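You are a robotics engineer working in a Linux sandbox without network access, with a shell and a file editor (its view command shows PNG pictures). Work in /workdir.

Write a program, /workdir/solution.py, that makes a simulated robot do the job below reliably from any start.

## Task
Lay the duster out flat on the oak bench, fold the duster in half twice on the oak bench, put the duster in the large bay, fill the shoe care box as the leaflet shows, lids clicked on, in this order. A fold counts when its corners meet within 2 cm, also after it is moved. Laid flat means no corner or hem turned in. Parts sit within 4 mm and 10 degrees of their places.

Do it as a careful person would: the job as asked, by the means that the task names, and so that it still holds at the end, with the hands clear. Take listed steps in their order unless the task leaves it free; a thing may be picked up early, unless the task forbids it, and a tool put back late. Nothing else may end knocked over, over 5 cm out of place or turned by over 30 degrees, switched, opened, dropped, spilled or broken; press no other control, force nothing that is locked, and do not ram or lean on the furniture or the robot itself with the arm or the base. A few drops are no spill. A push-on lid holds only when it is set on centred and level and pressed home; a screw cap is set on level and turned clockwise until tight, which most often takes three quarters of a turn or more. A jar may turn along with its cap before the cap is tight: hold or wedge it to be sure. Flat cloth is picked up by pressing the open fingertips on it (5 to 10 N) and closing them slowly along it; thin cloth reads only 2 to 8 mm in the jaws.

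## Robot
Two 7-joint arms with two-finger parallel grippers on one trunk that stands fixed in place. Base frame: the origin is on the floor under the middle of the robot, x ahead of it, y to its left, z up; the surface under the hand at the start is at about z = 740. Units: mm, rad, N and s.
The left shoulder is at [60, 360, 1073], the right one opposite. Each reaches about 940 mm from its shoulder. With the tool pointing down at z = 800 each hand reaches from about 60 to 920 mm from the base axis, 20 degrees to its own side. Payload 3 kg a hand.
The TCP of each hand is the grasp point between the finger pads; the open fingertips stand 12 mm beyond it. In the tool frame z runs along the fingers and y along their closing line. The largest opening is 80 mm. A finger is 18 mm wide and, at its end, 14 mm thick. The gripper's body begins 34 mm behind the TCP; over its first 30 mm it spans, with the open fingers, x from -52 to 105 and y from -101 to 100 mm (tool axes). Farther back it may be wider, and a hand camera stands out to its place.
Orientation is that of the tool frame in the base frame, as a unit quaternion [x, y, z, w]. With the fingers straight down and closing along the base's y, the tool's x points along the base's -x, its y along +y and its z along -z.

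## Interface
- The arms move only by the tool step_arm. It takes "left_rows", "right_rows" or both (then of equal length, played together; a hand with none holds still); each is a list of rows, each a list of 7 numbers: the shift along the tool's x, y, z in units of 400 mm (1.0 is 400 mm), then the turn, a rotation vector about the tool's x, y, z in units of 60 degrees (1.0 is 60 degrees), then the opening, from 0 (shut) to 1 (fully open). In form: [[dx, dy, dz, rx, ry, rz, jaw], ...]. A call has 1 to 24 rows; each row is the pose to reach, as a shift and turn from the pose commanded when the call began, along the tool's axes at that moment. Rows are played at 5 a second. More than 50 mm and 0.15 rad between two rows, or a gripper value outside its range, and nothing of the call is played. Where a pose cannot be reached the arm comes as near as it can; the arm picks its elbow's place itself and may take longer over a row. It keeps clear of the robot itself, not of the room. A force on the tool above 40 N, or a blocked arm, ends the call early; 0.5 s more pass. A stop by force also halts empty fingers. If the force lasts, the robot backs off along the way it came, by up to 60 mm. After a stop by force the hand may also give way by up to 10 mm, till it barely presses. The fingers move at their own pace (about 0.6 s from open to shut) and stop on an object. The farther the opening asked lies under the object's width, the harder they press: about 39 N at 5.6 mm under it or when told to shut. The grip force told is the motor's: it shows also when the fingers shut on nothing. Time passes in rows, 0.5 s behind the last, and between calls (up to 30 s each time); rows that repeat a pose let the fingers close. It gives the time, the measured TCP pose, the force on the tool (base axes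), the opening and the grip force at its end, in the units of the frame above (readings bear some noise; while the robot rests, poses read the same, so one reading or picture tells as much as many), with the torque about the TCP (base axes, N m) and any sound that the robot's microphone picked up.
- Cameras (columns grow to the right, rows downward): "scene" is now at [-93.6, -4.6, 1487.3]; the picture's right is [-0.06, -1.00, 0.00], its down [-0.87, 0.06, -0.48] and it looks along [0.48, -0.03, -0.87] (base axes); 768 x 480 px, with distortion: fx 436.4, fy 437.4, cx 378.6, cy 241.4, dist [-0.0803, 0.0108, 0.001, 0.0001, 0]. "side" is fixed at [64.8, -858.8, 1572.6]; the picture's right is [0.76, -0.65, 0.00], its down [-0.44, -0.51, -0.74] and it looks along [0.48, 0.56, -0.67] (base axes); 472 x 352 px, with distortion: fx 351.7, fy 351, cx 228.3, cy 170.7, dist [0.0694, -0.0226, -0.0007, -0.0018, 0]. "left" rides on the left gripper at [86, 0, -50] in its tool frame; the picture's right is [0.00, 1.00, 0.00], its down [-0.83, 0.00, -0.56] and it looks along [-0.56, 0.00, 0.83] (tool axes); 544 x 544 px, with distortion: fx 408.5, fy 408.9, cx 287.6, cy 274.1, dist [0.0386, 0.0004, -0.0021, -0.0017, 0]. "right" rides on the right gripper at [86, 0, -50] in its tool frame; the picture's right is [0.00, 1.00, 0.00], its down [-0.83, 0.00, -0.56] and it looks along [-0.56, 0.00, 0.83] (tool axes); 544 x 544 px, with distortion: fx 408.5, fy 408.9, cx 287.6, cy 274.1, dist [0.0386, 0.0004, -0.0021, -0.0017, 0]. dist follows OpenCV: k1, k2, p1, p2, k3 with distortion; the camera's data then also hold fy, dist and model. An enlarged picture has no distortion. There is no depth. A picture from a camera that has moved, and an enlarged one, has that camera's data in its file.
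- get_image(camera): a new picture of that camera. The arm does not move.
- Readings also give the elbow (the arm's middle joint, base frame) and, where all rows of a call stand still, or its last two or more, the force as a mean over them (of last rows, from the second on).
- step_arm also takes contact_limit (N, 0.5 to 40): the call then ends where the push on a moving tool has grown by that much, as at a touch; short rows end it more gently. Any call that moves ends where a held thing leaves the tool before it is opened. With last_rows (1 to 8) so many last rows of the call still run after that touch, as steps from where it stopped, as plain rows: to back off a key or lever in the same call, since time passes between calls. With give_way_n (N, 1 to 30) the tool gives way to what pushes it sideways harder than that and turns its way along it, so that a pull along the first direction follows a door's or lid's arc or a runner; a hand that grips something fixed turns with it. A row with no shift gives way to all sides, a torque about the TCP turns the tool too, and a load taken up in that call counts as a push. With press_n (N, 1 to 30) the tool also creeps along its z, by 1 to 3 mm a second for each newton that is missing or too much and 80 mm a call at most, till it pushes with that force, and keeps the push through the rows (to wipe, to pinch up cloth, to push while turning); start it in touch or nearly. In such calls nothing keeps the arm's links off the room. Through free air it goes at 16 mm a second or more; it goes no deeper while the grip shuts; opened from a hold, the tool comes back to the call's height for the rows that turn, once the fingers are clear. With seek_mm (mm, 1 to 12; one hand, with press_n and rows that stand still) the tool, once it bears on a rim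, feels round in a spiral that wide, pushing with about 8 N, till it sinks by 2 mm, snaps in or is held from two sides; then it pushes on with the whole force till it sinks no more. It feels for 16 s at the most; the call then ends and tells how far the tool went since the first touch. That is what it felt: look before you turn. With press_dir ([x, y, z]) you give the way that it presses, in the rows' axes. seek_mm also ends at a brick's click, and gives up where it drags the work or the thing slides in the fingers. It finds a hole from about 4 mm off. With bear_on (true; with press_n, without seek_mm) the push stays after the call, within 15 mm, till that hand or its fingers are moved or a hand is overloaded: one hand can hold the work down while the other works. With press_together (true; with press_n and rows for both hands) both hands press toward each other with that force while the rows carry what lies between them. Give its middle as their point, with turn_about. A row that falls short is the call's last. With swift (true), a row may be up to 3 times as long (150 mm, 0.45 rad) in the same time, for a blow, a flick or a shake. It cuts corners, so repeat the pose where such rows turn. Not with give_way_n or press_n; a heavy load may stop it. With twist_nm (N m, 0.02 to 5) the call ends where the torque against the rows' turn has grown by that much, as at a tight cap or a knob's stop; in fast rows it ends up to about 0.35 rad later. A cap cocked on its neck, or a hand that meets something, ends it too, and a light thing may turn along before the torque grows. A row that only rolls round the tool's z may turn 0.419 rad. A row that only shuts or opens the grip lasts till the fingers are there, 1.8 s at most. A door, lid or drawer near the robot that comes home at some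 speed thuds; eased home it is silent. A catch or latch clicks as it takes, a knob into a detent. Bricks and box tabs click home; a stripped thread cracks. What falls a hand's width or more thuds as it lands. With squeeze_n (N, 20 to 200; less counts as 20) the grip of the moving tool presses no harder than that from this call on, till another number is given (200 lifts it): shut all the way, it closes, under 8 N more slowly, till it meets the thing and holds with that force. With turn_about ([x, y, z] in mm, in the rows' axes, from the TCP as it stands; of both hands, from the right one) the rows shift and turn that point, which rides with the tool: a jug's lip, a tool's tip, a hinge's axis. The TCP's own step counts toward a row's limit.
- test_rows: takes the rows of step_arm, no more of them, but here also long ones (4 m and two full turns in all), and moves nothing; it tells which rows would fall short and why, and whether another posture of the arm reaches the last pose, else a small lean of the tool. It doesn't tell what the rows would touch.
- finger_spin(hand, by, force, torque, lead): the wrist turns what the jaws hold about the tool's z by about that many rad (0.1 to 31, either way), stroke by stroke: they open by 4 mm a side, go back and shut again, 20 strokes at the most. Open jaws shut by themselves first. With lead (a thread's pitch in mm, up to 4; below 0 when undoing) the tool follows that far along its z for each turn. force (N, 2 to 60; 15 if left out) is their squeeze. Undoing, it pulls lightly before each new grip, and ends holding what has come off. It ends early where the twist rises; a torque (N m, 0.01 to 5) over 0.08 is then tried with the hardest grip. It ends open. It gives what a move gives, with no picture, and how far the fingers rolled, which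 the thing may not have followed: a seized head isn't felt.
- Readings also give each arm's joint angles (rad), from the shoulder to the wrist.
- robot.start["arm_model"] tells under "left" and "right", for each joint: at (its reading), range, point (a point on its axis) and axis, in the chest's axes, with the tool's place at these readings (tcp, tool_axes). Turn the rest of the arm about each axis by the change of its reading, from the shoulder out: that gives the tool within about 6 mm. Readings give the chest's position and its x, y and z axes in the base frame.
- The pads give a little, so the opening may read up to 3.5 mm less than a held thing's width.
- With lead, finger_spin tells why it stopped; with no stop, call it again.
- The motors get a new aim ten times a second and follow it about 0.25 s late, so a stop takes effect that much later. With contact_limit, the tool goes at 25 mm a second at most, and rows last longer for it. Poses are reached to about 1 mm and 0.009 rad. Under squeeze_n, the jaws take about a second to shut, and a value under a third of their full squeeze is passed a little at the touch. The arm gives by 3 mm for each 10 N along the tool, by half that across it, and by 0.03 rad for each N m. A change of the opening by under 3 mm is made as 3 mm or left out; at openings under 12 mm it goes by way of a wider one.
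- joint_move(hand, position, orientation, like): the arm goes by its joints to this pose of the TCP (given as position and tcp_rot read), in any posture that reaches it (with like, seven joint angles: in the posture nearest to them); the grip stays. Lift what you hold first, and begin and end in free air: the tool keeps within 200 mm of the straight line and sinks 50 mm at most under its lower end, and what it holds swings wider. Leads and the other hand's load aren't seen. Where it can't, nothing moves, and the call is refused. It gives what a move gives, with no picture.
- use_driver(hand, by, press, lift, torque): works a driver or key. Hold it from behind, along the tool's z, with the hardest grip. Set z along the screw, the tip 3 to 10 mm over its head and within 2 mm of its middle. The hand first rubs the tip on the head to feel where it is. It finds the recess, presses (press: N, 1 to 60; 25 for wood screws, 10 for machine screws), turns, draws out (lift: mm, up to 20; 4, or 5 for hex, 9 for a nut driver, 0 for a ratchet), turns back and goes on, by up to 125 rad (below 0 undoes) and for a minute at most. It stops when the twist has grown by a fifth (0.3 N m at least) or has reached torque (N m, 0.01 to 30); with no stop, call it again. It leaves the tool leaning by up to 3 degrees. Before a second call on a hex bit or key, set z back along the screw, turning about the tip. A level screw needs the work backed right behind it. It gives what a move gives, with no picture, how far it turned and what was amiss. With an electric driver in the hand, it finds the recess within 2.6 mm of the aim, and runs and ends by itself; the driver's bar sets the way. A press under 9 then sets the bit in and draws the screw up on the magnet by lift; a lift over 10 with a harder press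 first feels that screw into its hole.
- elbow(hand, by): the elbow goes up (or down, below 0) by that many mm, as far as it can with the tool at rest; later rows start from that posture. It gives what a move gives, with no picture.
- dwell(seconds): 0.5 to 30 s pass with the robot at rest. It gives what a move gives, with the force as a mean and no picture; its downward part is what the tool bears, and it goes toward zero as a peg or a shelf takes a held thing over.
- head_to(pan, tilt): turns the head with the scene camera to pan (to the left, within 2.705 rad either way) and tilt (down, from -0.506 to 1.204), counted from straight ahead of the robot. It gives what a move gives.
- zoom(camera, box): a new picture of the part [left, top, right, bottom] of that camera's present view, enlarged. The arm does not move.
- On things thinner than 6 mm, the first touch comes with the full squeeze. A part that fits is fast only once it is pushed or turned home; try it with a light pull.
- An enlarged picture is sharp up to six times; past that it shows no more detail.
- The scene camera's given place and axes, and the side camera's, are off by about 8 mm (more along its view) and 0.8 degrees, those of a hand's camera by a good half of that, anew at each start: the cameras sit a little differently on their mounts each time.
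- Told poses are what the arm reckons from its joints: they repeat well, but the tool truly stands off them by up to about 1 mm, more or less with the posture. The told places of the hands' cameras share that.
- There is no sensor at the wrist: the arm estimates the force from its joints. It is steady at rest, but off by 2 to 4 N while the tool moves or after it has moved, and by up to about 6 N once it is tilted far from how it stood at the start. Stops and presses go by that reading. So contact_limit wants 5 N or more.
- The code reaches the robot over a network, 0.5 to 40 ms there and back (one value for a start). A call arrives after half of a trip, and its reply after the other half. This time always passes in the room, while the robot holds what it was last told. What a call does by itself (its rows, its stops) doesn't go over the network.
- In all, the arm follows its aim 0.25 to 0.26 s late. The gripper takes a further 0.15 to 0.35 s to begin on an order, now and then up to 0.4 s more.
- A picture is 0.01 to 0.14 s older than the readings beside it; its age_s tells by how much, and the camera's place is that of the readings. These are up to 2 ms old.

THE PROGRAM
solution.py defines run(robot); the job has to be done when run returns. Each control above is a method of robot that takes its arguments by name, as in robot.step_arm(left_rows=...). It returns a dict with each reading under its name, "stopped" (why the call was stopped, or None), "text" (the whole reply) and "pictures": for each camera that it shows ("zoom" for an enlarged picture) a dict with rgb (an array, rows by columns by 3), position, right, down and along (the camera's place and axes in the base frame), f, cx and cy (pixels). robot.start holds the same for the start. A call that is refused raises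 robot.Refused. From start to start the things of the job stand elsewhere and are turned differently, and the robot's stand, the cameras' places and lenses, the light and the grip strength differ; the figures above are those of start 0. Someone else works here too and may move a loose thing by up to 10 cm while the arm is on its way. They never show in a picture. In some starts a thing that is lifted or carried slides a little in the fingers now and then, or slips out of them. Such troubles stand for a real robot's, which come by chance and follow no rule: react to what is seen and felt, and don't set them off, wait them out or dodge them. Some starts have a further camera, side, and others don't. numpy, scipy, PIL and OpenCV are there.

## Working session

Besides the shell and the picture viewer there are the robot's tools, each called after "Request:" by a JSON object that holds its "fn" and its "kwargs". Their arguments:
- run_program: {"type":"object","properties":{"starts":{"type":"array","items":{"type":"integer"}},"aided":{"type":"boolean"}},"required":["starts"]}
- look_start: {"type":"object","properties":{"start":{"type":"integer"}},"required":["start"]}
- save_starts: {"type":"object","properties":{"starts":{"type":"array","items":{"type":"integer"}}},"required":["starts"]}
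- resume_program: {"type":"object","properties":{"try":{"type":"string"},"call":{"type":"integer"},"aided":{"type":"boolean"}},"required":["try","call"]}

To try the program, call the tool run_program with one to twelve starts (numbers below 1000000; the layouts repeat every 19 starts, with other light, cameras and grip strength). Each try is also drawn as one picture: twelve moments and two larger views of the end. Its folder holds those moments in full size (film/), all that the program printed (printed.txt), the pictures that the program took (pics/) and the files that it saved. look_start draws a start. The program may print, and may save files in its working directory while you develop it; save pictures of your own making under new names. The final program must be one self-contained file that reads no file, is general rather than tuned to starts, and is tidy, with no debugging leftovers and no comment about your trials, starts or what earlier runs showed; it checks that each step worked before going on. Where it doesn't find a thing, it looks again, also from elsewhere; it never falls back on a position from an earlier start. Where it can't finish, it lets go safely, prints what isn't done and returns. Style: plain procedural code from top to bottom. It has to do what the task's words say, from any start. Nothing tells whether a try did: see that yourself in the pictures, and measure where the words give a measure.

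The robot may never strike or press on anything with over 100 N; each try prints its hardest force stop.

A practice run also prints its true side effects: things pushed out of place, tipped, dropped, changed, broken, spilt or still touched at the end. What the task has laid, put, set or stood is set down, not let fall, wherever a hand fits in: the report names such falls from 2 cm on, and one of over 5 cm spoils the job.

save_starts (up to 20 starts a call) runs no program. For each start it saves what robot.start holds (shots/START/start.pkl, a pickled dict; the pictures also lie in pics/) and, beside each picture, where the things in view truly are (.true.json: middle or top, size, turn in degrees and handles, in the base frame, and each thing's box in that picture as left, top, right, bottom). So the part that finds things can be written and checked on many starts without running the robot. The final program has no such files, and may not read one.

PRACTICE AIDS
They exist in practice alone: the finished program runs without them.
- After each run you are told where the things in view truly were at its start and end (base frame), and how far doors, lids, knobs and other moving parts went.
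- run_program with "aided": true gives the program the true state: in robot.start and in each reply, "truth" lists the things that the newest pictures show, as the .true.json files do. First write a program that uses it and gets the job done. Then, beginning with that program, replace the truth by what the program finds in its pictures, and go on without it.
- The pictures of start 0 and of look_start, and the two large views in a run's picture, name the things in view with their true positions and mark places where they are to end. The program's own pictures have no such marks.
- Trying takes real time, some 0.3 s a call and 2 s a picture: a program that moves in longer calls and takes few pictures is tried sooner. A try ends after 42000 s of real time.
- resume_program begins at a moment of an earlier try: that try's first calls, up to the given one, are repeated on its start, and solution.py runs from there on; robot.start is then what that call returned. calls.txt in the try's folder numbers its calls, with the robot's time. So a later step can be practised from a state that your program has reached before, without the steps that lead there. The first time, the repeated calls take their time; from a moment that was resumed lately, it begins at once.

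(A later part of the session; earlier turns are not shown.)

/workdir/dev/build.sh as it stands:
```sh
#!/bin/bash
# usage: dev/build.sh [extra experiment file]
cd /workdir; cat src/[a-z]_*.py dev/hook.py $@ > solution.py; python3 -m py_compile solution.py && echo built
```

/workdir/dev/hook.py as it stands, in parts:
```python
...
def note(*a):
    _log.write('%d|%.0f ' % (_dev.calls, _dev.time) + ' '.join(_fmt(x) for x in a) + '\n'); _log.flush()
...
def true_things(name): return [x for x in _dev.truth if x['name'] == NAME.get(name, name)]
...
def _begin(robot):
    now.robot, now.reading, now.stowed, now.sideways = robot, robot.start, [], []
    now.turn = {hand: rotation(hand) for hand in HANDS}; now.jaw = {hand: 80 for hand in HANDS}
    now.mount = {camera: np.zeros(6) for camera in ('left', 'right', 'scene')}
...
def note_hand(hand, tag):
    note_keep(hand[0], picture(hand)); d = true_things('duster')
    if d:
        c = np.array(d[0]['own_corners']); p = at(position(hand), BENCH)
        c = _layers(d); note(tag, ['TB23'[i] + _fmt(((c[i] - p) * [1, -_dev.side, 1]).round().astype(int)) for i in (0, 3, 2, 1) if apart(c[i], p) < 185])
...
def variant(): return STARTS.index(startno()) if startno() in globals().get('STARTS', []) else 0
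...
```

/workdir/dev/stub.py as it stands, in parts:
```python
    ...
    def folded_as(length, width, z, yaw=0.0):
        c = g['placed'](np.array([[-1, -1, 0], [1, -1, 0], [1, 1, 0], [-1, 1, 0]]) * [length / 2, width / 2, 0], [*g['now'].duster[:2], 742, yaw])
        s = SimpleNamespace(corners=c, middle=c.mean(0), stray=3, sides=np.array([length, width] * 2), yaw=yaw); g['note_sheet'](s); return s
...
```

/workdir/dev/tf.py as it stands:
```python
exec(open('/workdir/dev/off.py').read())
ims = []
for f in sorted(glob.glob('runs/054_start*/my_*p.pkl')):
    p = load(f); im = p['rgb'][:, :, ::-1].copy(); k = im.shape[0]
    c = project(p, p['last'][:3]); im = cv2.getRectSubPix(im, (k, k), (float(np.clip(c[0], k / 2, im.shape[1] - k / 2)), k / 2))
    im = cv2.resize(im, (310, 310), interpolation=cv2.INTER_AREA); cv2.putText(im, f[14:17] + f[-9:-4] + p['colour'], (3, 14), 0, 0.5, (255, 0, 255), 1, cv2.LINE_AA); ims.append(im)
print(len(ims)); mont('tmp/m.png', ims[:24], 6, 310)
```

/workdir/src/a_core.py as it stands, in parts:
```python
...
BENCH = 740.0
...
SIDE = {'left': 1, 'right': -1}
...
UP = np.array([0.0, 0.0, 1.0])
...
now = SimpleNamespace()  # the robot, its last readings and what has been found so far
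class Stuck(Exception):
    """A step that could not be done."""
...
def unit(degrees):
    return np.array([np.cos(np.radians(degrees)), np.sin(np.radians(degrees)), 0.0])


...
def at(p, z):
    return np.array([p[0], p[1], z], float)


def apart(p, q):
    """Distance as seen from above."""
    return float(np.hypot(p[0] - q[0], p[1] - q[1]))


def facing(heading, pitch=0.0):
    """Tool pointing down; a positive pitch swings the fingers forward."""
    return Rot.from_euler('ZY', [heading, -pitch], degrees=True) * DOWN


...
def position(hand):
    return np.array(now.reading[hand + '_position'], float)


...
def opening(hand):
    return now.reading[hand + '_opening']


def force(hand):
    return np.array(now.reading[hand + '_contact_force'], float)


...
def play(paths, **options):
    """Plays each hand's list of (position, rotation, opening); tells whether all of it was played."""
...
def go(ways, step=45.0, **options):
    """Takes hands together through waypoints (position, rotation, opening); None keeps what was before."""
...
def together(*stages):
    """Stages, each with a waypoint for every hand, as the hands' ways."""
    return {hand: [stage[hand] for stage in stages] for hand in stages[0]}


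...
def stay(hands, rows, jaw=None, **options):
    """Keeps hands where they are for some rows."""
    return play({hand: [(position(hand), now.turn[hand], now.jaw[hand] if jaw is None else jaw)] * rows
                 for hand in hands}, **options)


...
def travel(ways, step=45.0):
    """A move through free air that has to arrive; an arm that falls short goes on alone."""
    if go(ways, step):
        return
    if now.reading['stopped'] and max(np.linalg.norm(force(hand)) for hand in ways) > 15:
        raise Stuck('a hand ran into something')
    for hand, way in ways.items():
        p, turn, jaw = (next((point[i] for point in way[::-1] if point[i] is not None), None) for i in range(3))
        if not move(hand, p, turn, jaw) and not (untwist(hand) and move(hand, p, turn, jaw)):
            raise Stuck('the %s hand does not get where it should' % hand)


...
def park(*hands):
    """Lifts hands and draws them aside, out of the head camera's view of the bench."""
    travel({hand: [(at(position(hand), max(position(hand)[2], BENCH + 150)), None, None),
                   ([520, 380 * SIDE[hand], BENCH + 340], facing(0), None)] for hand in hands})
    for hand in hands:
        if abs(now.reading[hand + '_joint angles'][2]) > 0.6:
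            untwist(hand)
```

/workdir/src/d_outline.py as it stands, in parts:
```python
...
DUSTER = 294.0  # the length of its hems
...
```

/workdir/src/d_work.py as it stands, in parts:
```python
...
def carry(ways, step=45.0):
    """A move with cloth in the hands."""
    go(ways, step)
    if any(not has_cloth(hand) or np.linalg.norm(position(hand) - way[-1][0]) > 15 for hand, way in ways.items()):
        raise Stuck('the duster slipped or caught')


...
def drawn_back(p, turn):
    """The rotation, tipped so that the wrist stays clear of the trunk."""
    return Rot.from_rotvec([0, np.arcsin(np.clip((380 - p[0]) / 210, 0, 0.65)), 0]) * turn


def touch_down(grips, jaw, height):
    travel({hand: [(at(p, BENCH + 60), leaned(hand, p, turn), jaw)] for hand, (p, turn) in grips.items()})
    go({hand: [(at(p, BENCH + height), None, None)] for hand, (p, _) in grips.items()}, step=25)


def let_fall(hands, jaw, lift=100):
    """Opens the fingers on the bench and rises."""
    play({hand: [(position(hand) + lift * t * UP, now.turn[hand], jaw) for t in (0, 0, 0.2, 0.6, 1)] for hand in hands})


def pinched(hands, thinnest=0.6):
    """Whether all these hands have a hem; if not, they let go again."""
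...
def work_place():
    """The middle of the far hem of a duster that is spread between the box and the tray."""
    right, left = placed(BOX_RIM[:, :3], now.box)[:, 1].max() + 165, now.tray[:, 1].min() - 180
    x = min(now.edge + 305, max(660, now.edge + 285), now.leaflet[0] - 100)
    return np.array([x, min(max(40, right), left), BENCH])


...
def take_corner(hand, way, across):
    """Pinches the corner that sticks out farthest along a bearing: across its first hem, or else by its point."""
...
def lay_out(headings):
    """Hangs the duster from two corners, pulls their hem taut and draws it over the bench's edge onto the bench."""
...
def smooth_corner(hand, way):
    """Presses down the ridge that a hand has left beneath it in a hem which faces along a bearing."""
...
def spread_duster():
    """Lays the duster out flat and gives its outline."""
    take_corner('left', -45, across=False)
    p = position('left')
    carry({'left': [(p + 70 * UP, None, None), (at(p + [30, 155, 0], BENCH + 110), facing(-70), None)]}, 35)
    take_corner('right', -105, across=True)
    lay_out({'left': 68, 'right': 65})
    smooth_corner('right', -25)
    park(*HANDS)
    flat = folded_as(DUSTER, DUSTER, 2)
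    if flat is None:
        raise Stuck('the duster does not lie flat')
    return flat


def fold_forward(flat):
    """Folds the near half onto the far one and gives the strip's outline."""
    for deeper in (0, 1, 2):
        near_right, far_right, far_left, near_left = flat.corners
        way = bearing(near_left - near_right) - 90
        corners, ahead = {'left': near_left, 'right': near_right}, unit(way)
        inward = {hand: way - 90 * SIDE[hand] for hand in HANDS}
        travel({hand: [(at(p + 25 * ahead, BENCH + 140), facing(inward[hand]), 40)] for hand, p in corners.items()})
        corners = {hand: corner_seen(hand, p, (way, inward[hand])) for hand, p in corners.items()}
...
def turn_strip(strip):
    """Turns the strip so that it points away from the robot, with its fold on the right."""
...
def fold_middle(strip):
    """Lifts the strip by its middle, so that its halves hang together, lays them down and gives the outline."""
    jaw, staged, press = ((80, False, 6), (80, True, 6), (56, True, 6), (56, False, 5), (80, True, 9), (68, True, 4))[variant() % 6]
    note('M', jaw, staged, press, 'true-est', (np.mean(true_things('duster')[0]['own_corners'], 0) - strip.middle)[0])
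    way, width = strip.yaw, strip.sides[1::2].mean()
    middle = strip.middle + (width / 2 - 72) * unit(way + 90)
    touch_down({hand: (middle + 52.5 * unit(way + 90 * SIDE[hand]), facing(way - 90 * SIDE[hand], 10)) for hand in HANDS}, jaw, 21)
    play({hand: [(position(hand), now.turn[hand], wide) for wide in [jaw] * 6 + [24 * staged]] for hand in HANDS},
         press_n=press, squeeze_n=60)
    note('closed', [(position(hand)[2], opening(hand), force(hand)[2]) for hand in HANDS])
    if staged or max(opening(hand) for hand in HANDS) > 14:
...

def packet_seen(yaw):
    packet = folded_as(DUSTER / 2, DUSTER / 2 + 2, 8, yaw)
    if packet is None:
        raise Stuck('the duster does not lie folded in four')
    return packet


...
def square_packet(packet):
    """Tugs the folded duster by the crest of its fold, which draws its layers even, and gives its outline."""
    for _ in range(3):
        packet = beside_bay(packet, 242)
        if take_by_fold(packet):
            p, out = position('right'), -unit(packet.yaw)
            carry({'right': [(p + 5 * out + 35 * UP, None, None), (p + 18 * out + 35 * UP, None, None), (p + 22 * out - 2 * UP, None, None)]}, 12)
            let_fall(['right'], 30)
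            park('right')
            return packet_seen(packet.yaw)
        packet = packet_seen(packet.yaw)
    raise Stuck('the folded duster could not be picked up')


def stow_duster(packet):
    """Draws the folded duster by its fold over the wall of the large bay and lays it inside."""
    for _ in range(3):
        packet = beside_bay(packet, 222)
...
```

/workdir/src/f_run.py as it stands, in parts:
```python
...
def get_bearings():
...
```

```bash
cd /workdir && for s in 210 216 221 209 211 218; do echo "== $s"; sed -n '/ M /,$p' runs/053_start$s/log.txt | grep -vE "TEXT|place|box\?" | cut -d' ' -f2- | cut -c1-190 | head -22; done
```

```text
== 210
M 80 True 6 true-est -0.75
closed [[756.3,22.9,5.8],[755.5,22.3,6.7]]
closed2 [T[118,-18,2],3[111,-21,1],2[-116,-15,7],B[-111,-14,19]]
pinched [[left,[531.6,-48.2,757.7],5.2],[right,[532.3,-151.0,756.3],4.0]]
hang [T[10,-20,35],3[1,-17,37],2[-10,-8,32],B[-23,-9,39]]
[4.7,4.0]
landed2 [T[116,-17,2],3[113,-17,1],2[113,-8,1],B[95,-18,1]]
untwisted right [-0.02,-0.27,-0.02,2.3,-0.01,1.1,-0.04]
SPREAD 21/21[[3,0,1],[-18,-1,0],[0,9,0]] z741 [[150,146,157,146],7,1]
slide from 756.2 7.5 97.5
untwisted right [-0.08,-0.27,0.04,2.3,0.01,1.1,-0.05]
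SPREAD 21/21[[3,-1,1],[-18,-2,0],[0,8,0]] z741 [[151,150,155,146],12,96]
spine [-0.39,3.5,0.00] -357.2
pinched [[right,[522.7,-336.3,759.4],3.8]]
bay SPREAD 8/8[[0,-2,2],[1,2,-1],[1,6,1]] z750 [-74.3,-89.8] [95.3,89.6]
END real 1548.4
== 216
M 80 True 6 true-est 1.8
closed [[756.1,22.1,6.2],[755.7,23.0,4.7]]
closed2 [T[116,-19,1],3[115,-13,1],2[-115,-26,1],B[-116,-18,13]]
pinched [[left,[431.7,59.4,757.3],6.2],[right,[429.3,-43.1,757.8],2.9]]
hang [T[16,-16,34],3[6,-4,33],2[2,-22,34],B[-22,-8,35]]
[6.2,3.1]
landed2 [T[117,-19,2],3[117,-10,3],2[115,-17,1],B[104,-9,1]]
untwisted right [-0.08,-0.27,0.04,2.3,0.01,1.1,-0.05]
SPREAD 20/20[[-3,-6,0],[-7,-12,-3],[2,-20,-2]] z744 [[153,161,149,147],7,-6]
slide from 756.6 5.8 69.4
SPREAD 20/20[[-3,-5,0],[-8,-13,-3],[2,-20,-2]] z744 [[150,170,154,146],12,62]
spine [-0.84,-1.6,0.00] 2.3
pinched [[right,[531.2,-178.7,760.2],2.9]]
untwisted right [-0.02,-0.27,-0.02,2.3,-0.00,1.1,-0.04]
bay SPREAD 26/26[[-2,-7,0],[10,-15,-7],[18,-19,-3]] z756 [-78.6,-100.3] [106.0,94.7]
bay SPREAD 26/26[[-2,-7,0],[10,-15,-7],[18,-19,-3]] z756 [-76.6,-99.5] [106.0,100.4]
bay SPREAD 26/26[[-2,-7,0],[10,-15,-7],[18,-19,-3]] z756 [-83.5,-84.3] [82.2,90.7]
END real 1631.1
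== 221
M 80 True 9 true-est 0.31
closed [[756.6,24.1,8.7],[755.3,24.3,7.6]]
closed2 [T[116,-21,1],3[112,-17,1],2[-112,-24,1],B[-112,-19,13]]
pinched [[left,[432.5,-62.2,757.0],6.5],[right,[431.8,-165.4,756.4],4.2]]
hang [T[29,-27,46],3[18,-17,42],2[-8,-13,28],B[-19,-7,39]]
[4.0,4.2]
landed2 [T[115,-23,1],3[111,-19,1],2[114,-15,1],B[96,-17,1]]
untwisted right [-0.09,-0.27,0.04,2.3,0.02,1.1,-0.05]
SPREAD 18/18[[2,-4,0],[-6,5,0],[11,8,0]] z741 [[161,154,142,145],4,4]
slide from 756.2 5.7 61.7
SPREAD 18/18[[1,-4,0],[-7,4,0],[11,7,1]] z741 [[148,163,150,147],12,61]
spine [-0.28,-0.51,0.00] 1.8
pinched [[right,[516.5,-307.4,759.7],3.4]]
untwisted right [-0.02,-0.27,-0.03,2.3,-0.00,1.1,-0.04]
bay SPREAD 8/8[[1,-3,1],[2,5,-1],[3,5,1]] z750 [-77.4,-85.1] [103.3,87.5]
bay SPREAD 8/8[[1,-3,1],[2,5,-1],[3,5,1]] z750 [-76.2,-101.1] [105.4,97.3]
bay SPREAD 8/8[[1,-3,1],[2,5,-1],[3,5,1]] z750 [-71.5,-76.5] [79.8,90.1]
END real 1519.7
== 209
M 80 False 6 true-est 0.23
closed [[756.4,5.0,6.0],[756.2,4.9,6.3]]
closed2 [T[113,-19,4],3[111,-17,1],2[-115,-14,2],B[-112,-9,13]]
pinched [[left,[431.8,60.9,756.4],5.0],[right,[430.3,-40.0,756.2],4.9]]
hang [T[12,-17,36],3[-6,-11,36],2[-8,11,20],B[-28,7,36]]
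[4.8,4.5]
landed2 [T[117,-18,2],3[115,-16,1],2[118,13,2],B[104,0,1]]
untwisted right [-0.06,-0.27,0.01,2.3,0.01,1.1,-0.05]
SPREAD 30/30[[3,-1,1],[-11,16,0],[3,29,1]] z741 [[131,171,154,153],21,-1]
slide from 756.5 8.1 84.5
untwisted right [-0.02,-0.27,-0.02,2.3,-0.01,1.1,-0.04]
SPREAD 30/30[[3,-1,1],[-11,16,0],[3,29,1]] z741 [[148,162,151,157],10,83]
spine [0.48,4.0,0.00] 6.8
pinched [[right,[504.6,-245.6,760.2],2.2]]
bay SPREAD 46/45[[-12,-14,3],[-1,15,0],[7,27,9]] z749 [-72.6,-105.7] [144.7,93.7]
bay SPREAD 46/45[[-12,-14,3],[-1,15,0],[7,27,9]] z749 [-72.9,-105.3] [144.6,93.5]
bay SPREAD 46/45[[-12,-14,3],[-1,15,0],[7,27,9]] z749 [-69.6,-89.0] [104.9,94.3]
PRINT Stopped the duster does not lie inside the bay
END real 1604.6
== 211
M 56 True 6 true-est 0.56
closed [[756.1,23.2,6.0],[755.6,24.0,5.9]]
closed2 [T[131,-2,2],3[127,-4,1],2[-128,-9,1],B[-117,-8,13]]
pinched [[left,[528.1,91.0,757.7],6.5],[right,[528.0,-11.5,758.6],5.1]]
hang [T[7,-16,27],3[1,-6,17],2[-7,-10,17],B[-24,-11,37]]
[4.3,5.1]
landed2 [T[129,-2,3],3[129,-2,1],2[125,-9,1],B[101,-17,1]]
untwisted right [-0.02,-0.27,-0.02,2.3,-0.01,1.1,-0.04]
SPREAD 32/32[[-1,0,2],[-29,-14,0],[-4,-7,0]] z741 [[139,160,161,146],10,-3]
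slide from 758.3 3.6 85.2
SPREAD 31/31[[-1,-1,3],[-28,-13,0],[-5,-6,0]] z741 [[144,159,159,146],10,76]
spine [-0.12,-0.46,0.00] 1.6
pinched [[right,[621.9,-110.0,759.3],3.2]]
bay SPREAD 9/9[[-1,-2,1],[-6,-6,-3],[-1,-5,-2]] z752 [-80.0,-81.8] [76.2,92.0]
END real 1474.1
== 218
M 56 True 6 true-est 2.1
closed [[756.3,23.3,5.3],[755.9,23.1,8.1]]
closed2 [T[130,0,3],3[129,-2,1],2[-125,-11,1],B[-117,-9,12]]
pinched [[left,[480.1,97.3,757.4],4.0],[right,[480.3,-5.2,758.5],4.8]]
hang [T[14,0,21],3[2,-1,17],2[-6,-8,18],B[-26,-10,36]]
[4.0,4.6]
landed2 [T[129,1,5],3[130,-1,1],2[125,-9,1],B[85,-6,1]]
untwisted right [-0.01,-0.27,-0.02,2.3,-0.01,1.1,-0.03]
SPREAD 45/45[[-2,2,4],[-45,-1,0],[-5,-7,0]] z741 [[143,151,160,147],7,-3]
slide from 756.5 6.9 74.1
SPREAD 44/44[[-1,1,3],[-44,-3,-1],[-4,-7,-1]] z742 [[143,156,159,147],7,71]
spine [0.07,0.20,0.00] 2.9
pinched [[right,[602.1,-112.9,761.5],3.5]]
bay SPREAD 11/9[[-2,1,2],[-8,-4,-5],[-2,-5,-1]] z754 [-76.6,-81.7] [89.2,72.5]
END real 1448.3
```

```bash
cd /workdir
cp src/d_work.py dev/d_work_053.py.txt && cp dev/y1.py dev/y_dauber.py && python3 - <<'E'
import re
s = open('src/d_work.py').read()
a = s.index("    jaw, staged, press = ((80")
b = s.index("def packet_seen")
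new = '''    press = (7, 9)[variant() // 3 % 2]
    note('M', variant() % 3, press, 'true-est', (np.mean(true_things('duster')[0]['own_corners'], 0) - strip.middle)[0])
    way, width = strip.yaw, strip.sides[1::2].mean()
    middle = strip.middle + (width / 2 - 72) * unit(way + 90)
    touch_down({hand: (middle + 52.5 * unit(way + 90 * SIDE[hand]), facing(way - 90 * SIDE[hand], 10)) for hand in HANDS}, 80, 21)
    play({hand: [(position(hand), now.turn[hand], jaw) for jaw in [80] * 6 + [24]] for hand in HANDS}, press_n=press, squeeze_n=60)
    go({hand: [(at(position(hand), BENCH + 20), None, max(24, opening(hand)))] for hand in HANDS})
    stay(HANDS, 2, 0, squeeze_n=60)
    note_hand('left', 'closed2')
    if not pinched(HANDS):
        raise Stuck("the duster's middle could not be picked up")
    half = apart(position('left'), position('right')) / 2

    def held_at(middle, z, way=0.0):
        return {hand: (p, drawn_back(p, facing(way - 90 * SIDE[hand], 10)), None)
                for hand in HANDS for p in [at(middle + half * unit(way + 90 * SIDE[hand]), BENCH + z)]}

    middle, top, ahead = (position('left') + position('right')) / 2, work_place() + [20, 0, 0], unit(0)
    carry(together(held_at(middle, 90, way), held_at(middle, 165, way), *[held_at(top, 165)] * 4), 25)
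    note_hand('left', 'hang')
    way = ([(0, 140), (15, 120), (30, 112), (85, 108), (130, 75), (170, 45), (200, 28)],
           [(10, 130), (35, 100), (110, 92), (150, 65), (180, 42), (200, 28)],
           [(0, 135), (150, 75), (182, 45), (200, 28)])[variant() % 3]
    carry(together(*(held_at(top - back * ahead, z) for back, z in way[:-2])), 18)
    note_hand('left', 'half')
    carry(together(*(held_at(top - back * ahead, z) for back, z in way[-2:])), 18)
    note_hand('left', 'landed2')
    let_fall(HANDS, 36)
    go({hand: [(position(hand) + [0, 30 * SIDE[hand], 40], None, 80)] for hand in HANDS})
    park(*HANDS)
    now.duster = at(top - 160 * ahead, BENCH)
    return packet_seen(0)


'''
s = s[:a] + new + s[b:]
a = s.index("    take_corner('left', -45, across=False)")
b = s.index("def fold_forward")
s = s[:a] + '''    for _ in range(3):
        take_corner('left', -45, across=False)
        p = position('left')
        carry({'left': [(p + 70 * UP, None, None), (at(p + [30, 155, 0], BENCH + 110), facing(-70), None)]}, 35)
        take_corner('right', -105, across=True)
        lay_out({'left': 68, 'right': 65})
        smooth_corner('right', -25)
        park(*HANDS)
        flat = folded_as(DUSTER, DUSTER, 2)
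        if flat is not None:
            return flat
    raise Stuck('the duster does not lie flat')


''' + s[b:]
open('src/d_work.py', 'w').write(s)
E
cat > dev/y1.py <<'E'
STARTS = [247, 248, 249, 250, 251, 252, 253, 254, 256, 258, 259, 262]
def main(robot):
    try:
        _begin(robot); get_bearings()
        packet = fold_middle(turn_strip(fold_forward(spread_duster())))
        if variant() >= 6:
            note('TUG'); packet = square_packet(packet)
        stow_duster(packet)
    except Stuck as e: note('PRINT Stopped', e)
E
dev/build.sh dev/y1.py && cat dev/stub.py | head -60
```

```text
built
"""kinematic mock with the perception stubbed out: catches python errors and row-limit violations"""
exec(open('/workdir/dev/replay.py').read().split("os.makedirs('/tmp/mockrun'")[0])
from types import SimpleNamespace
os.makedirs('/tmp/mockrun', exist_ok=True); os.chdir('/tmp/mockrun')
for start in sys.argv[2:]:
    os.environ['MOCK'] = start; m = Replay(sys.argv[1]); g = {}; exec(open('/workdir/solution.py').read(), g)
    rng = np.random.default_rng(int(start)); P = float(os.environ.get('P', 0)); bad = lambda: rng.random() < P
    def folded_as(length, width, z, yaw=0.0):
        c = g['placed'](np.array([[-1, -1, 0], [1, -1, 0], [1, 1, 0], [-1, 1, 0]]) * [length / 2, width / 2, 0], [*g['now'].duster[:2], 742, yaw])
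        s = SimpleNamespace(corners=c, middle=c.mean(0), stray=3, sides=np.array([length, width] * 2), yaw=yaw); g['note_sheet'](s); return s
    g['folded_as'] = folded_as; g['corner_seen'] = lambda hand, p, *a: None if bad() else np.array(p); g['hem'] = lambda rim, p, way, *a: None if bad() else (p, g['unit'](way))
    def after(name, result):
        real = g[name]
        def f(*a, **k):
            try: r = real(*a, **k)
            except g['Stuck']: r = None
            return result(r, *a)
        g[name] = f
    after('outline', lambda r, *a: np.zeros((5, 3)) if r is None and len(a) > 3 and a[3] == 8 else r)
    after('part_seen', lambda r, pic, kind, pose, *a: None if bad() else np.array(pose, float))
    after('place_seen', lambda r, pic, pose: None if bad() else np.array(pose, float))
    after('duster_in_bay', lambda r: True)
    g['find_box'] = g['look_at_bench'] = lambda: None; g['find_part'] = lambda name: 'dauber' in name[0] and abs(g['now'].parts[name][1]) < 200 and g['now'].parts.update({('fallen dauber', name[1]): np.r_[g['now'].parts.pop(name)[:2], 766, 200]})
    g['holds'] = lambda hand, kind: g['now'].jaw[hand] == 0 and not bad()
    rep = m.rep; m.rep = lambda *a: dict(rep(*a), text='snap' if g['now'].jaw['right'] == 0 and m.st['right_position'][2] < 780 and len(g['now'].stowed) in (3, 4, 5) and not bad() else '')
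    g['run'](m); print(start, 'ok', round(m.st['time'], 1), g['_dev'].calls)
    print(''.join(l[:200].rstrip('\n') + '\n' for l in open('log.txt').readlines()[-int(os.environ.get('N', 12)):]))
```

```bash
cd /workdir && cat runs/05*/log.txt runs/04*/log.txt | grep -o "TEXT.*" | sed -E 's/[-0-9.]+/N/g' | cut -c1-150 | sort | uniq -c | sort -rn | head -30; N=6 P=0 python3 dev/stub.py 049_start133 247 253 2>&1 | cut -c1-200
```

```text
     26 TEXT stopped in row N (right hand): the force on the tool passed its limit at N N (the readings are from after the stop); the commanded pose is now th
     21 TEXT heard: snap
     20 TEXT the right tool went since the first touch: [N, N, N] / stopped in row N (right hand): it sank and bears again, or is held from two sides; the com
     19 TEXT right hand out of reach, approached as far as the arm can: row N (row N: joint N, N at its end (N is at the shoulder); short by N mm and N rad)
      9 TEXT right hand out of reach, approached as far as the arm can: row N (row N: the arm is stretched; short by N mm and N rad)
      8 TEXT stopped in row N (right hand): the held thing left the tool; the commanded pose is now the measured one
      6 TEXT left hand out of reach, approached as far as the arm can: row N (row N: the arm is stretched; short by N mm and N rad)
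      5 TEXT stopped in row N (left hand): the force on the tool passed its limit at N N (the readings are from after the stop); the commanded pose is now the
      4 TEXT the right tool went since the first touch: [N, N, N]
      4 TEXT the right forearm leant on something, up to N N
      2 TEXT stopped in row N (left hand): the held thing left the tool; the commanded pose is now the measured one
      2 TEXT right hand out of reach, approached as far as the arm can: row N (row N: joint N at its end (N is at the shoulder); short by N mm and N rad)
      1 TEXT the left forearm leant on something, up to N N
247 ok 135.9 108
89|114 slide from 763.0 0.00 84.3
92|121 OPEN 0.27 [[504,-127,757],[449,-74,741],[364,-21,741],[402,-136,746]] [[147,149,147,149],3,84]
94|123 spine [0.00,0.00,0.00] 0.00
97|126 pinched [[right,[504.2,-251.6,760.0],2.5]]
100|128 place 118 score 0.36 moved [-0.88,0.88,0.00,-0.57] true-est [0.45,0.57]
108|136 END real 12.6

253 ok 155.7 123
104|137 slide from 763.0 0.00 0.00
107|141 OPEN 0.27 [[504,-127,757],[449,-74,741],[364,-21,741],[402,-136,746]] [[147,149,147,149],3,84]
109|143 spine [0.00,0.00,0.00] 0.00
112|145 pinched [[right,[504.2,-251.6,760.0],2.5]]
115|148 place 118 score 0.36 moved [-0.88,0.88,0.00,-0.57] true-est [0.45,0.57]
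123|156 END real 11.7
```

```bash
cd /workdir && python3 - <<'E'
s = open('src/a_core.py').read()
s = s.replace("""    if now.reading['stopped'] and max(np.linalg.norm(force(hand)) for hand in ways) > 15:
""", """    if now.reading['stopped'] and 'left the tool' not in now.reading['text']:
""")
open('src/a_core.py', 'w').write(s)
E
dev/build.sh dev/y1.py
```

```text
built
```

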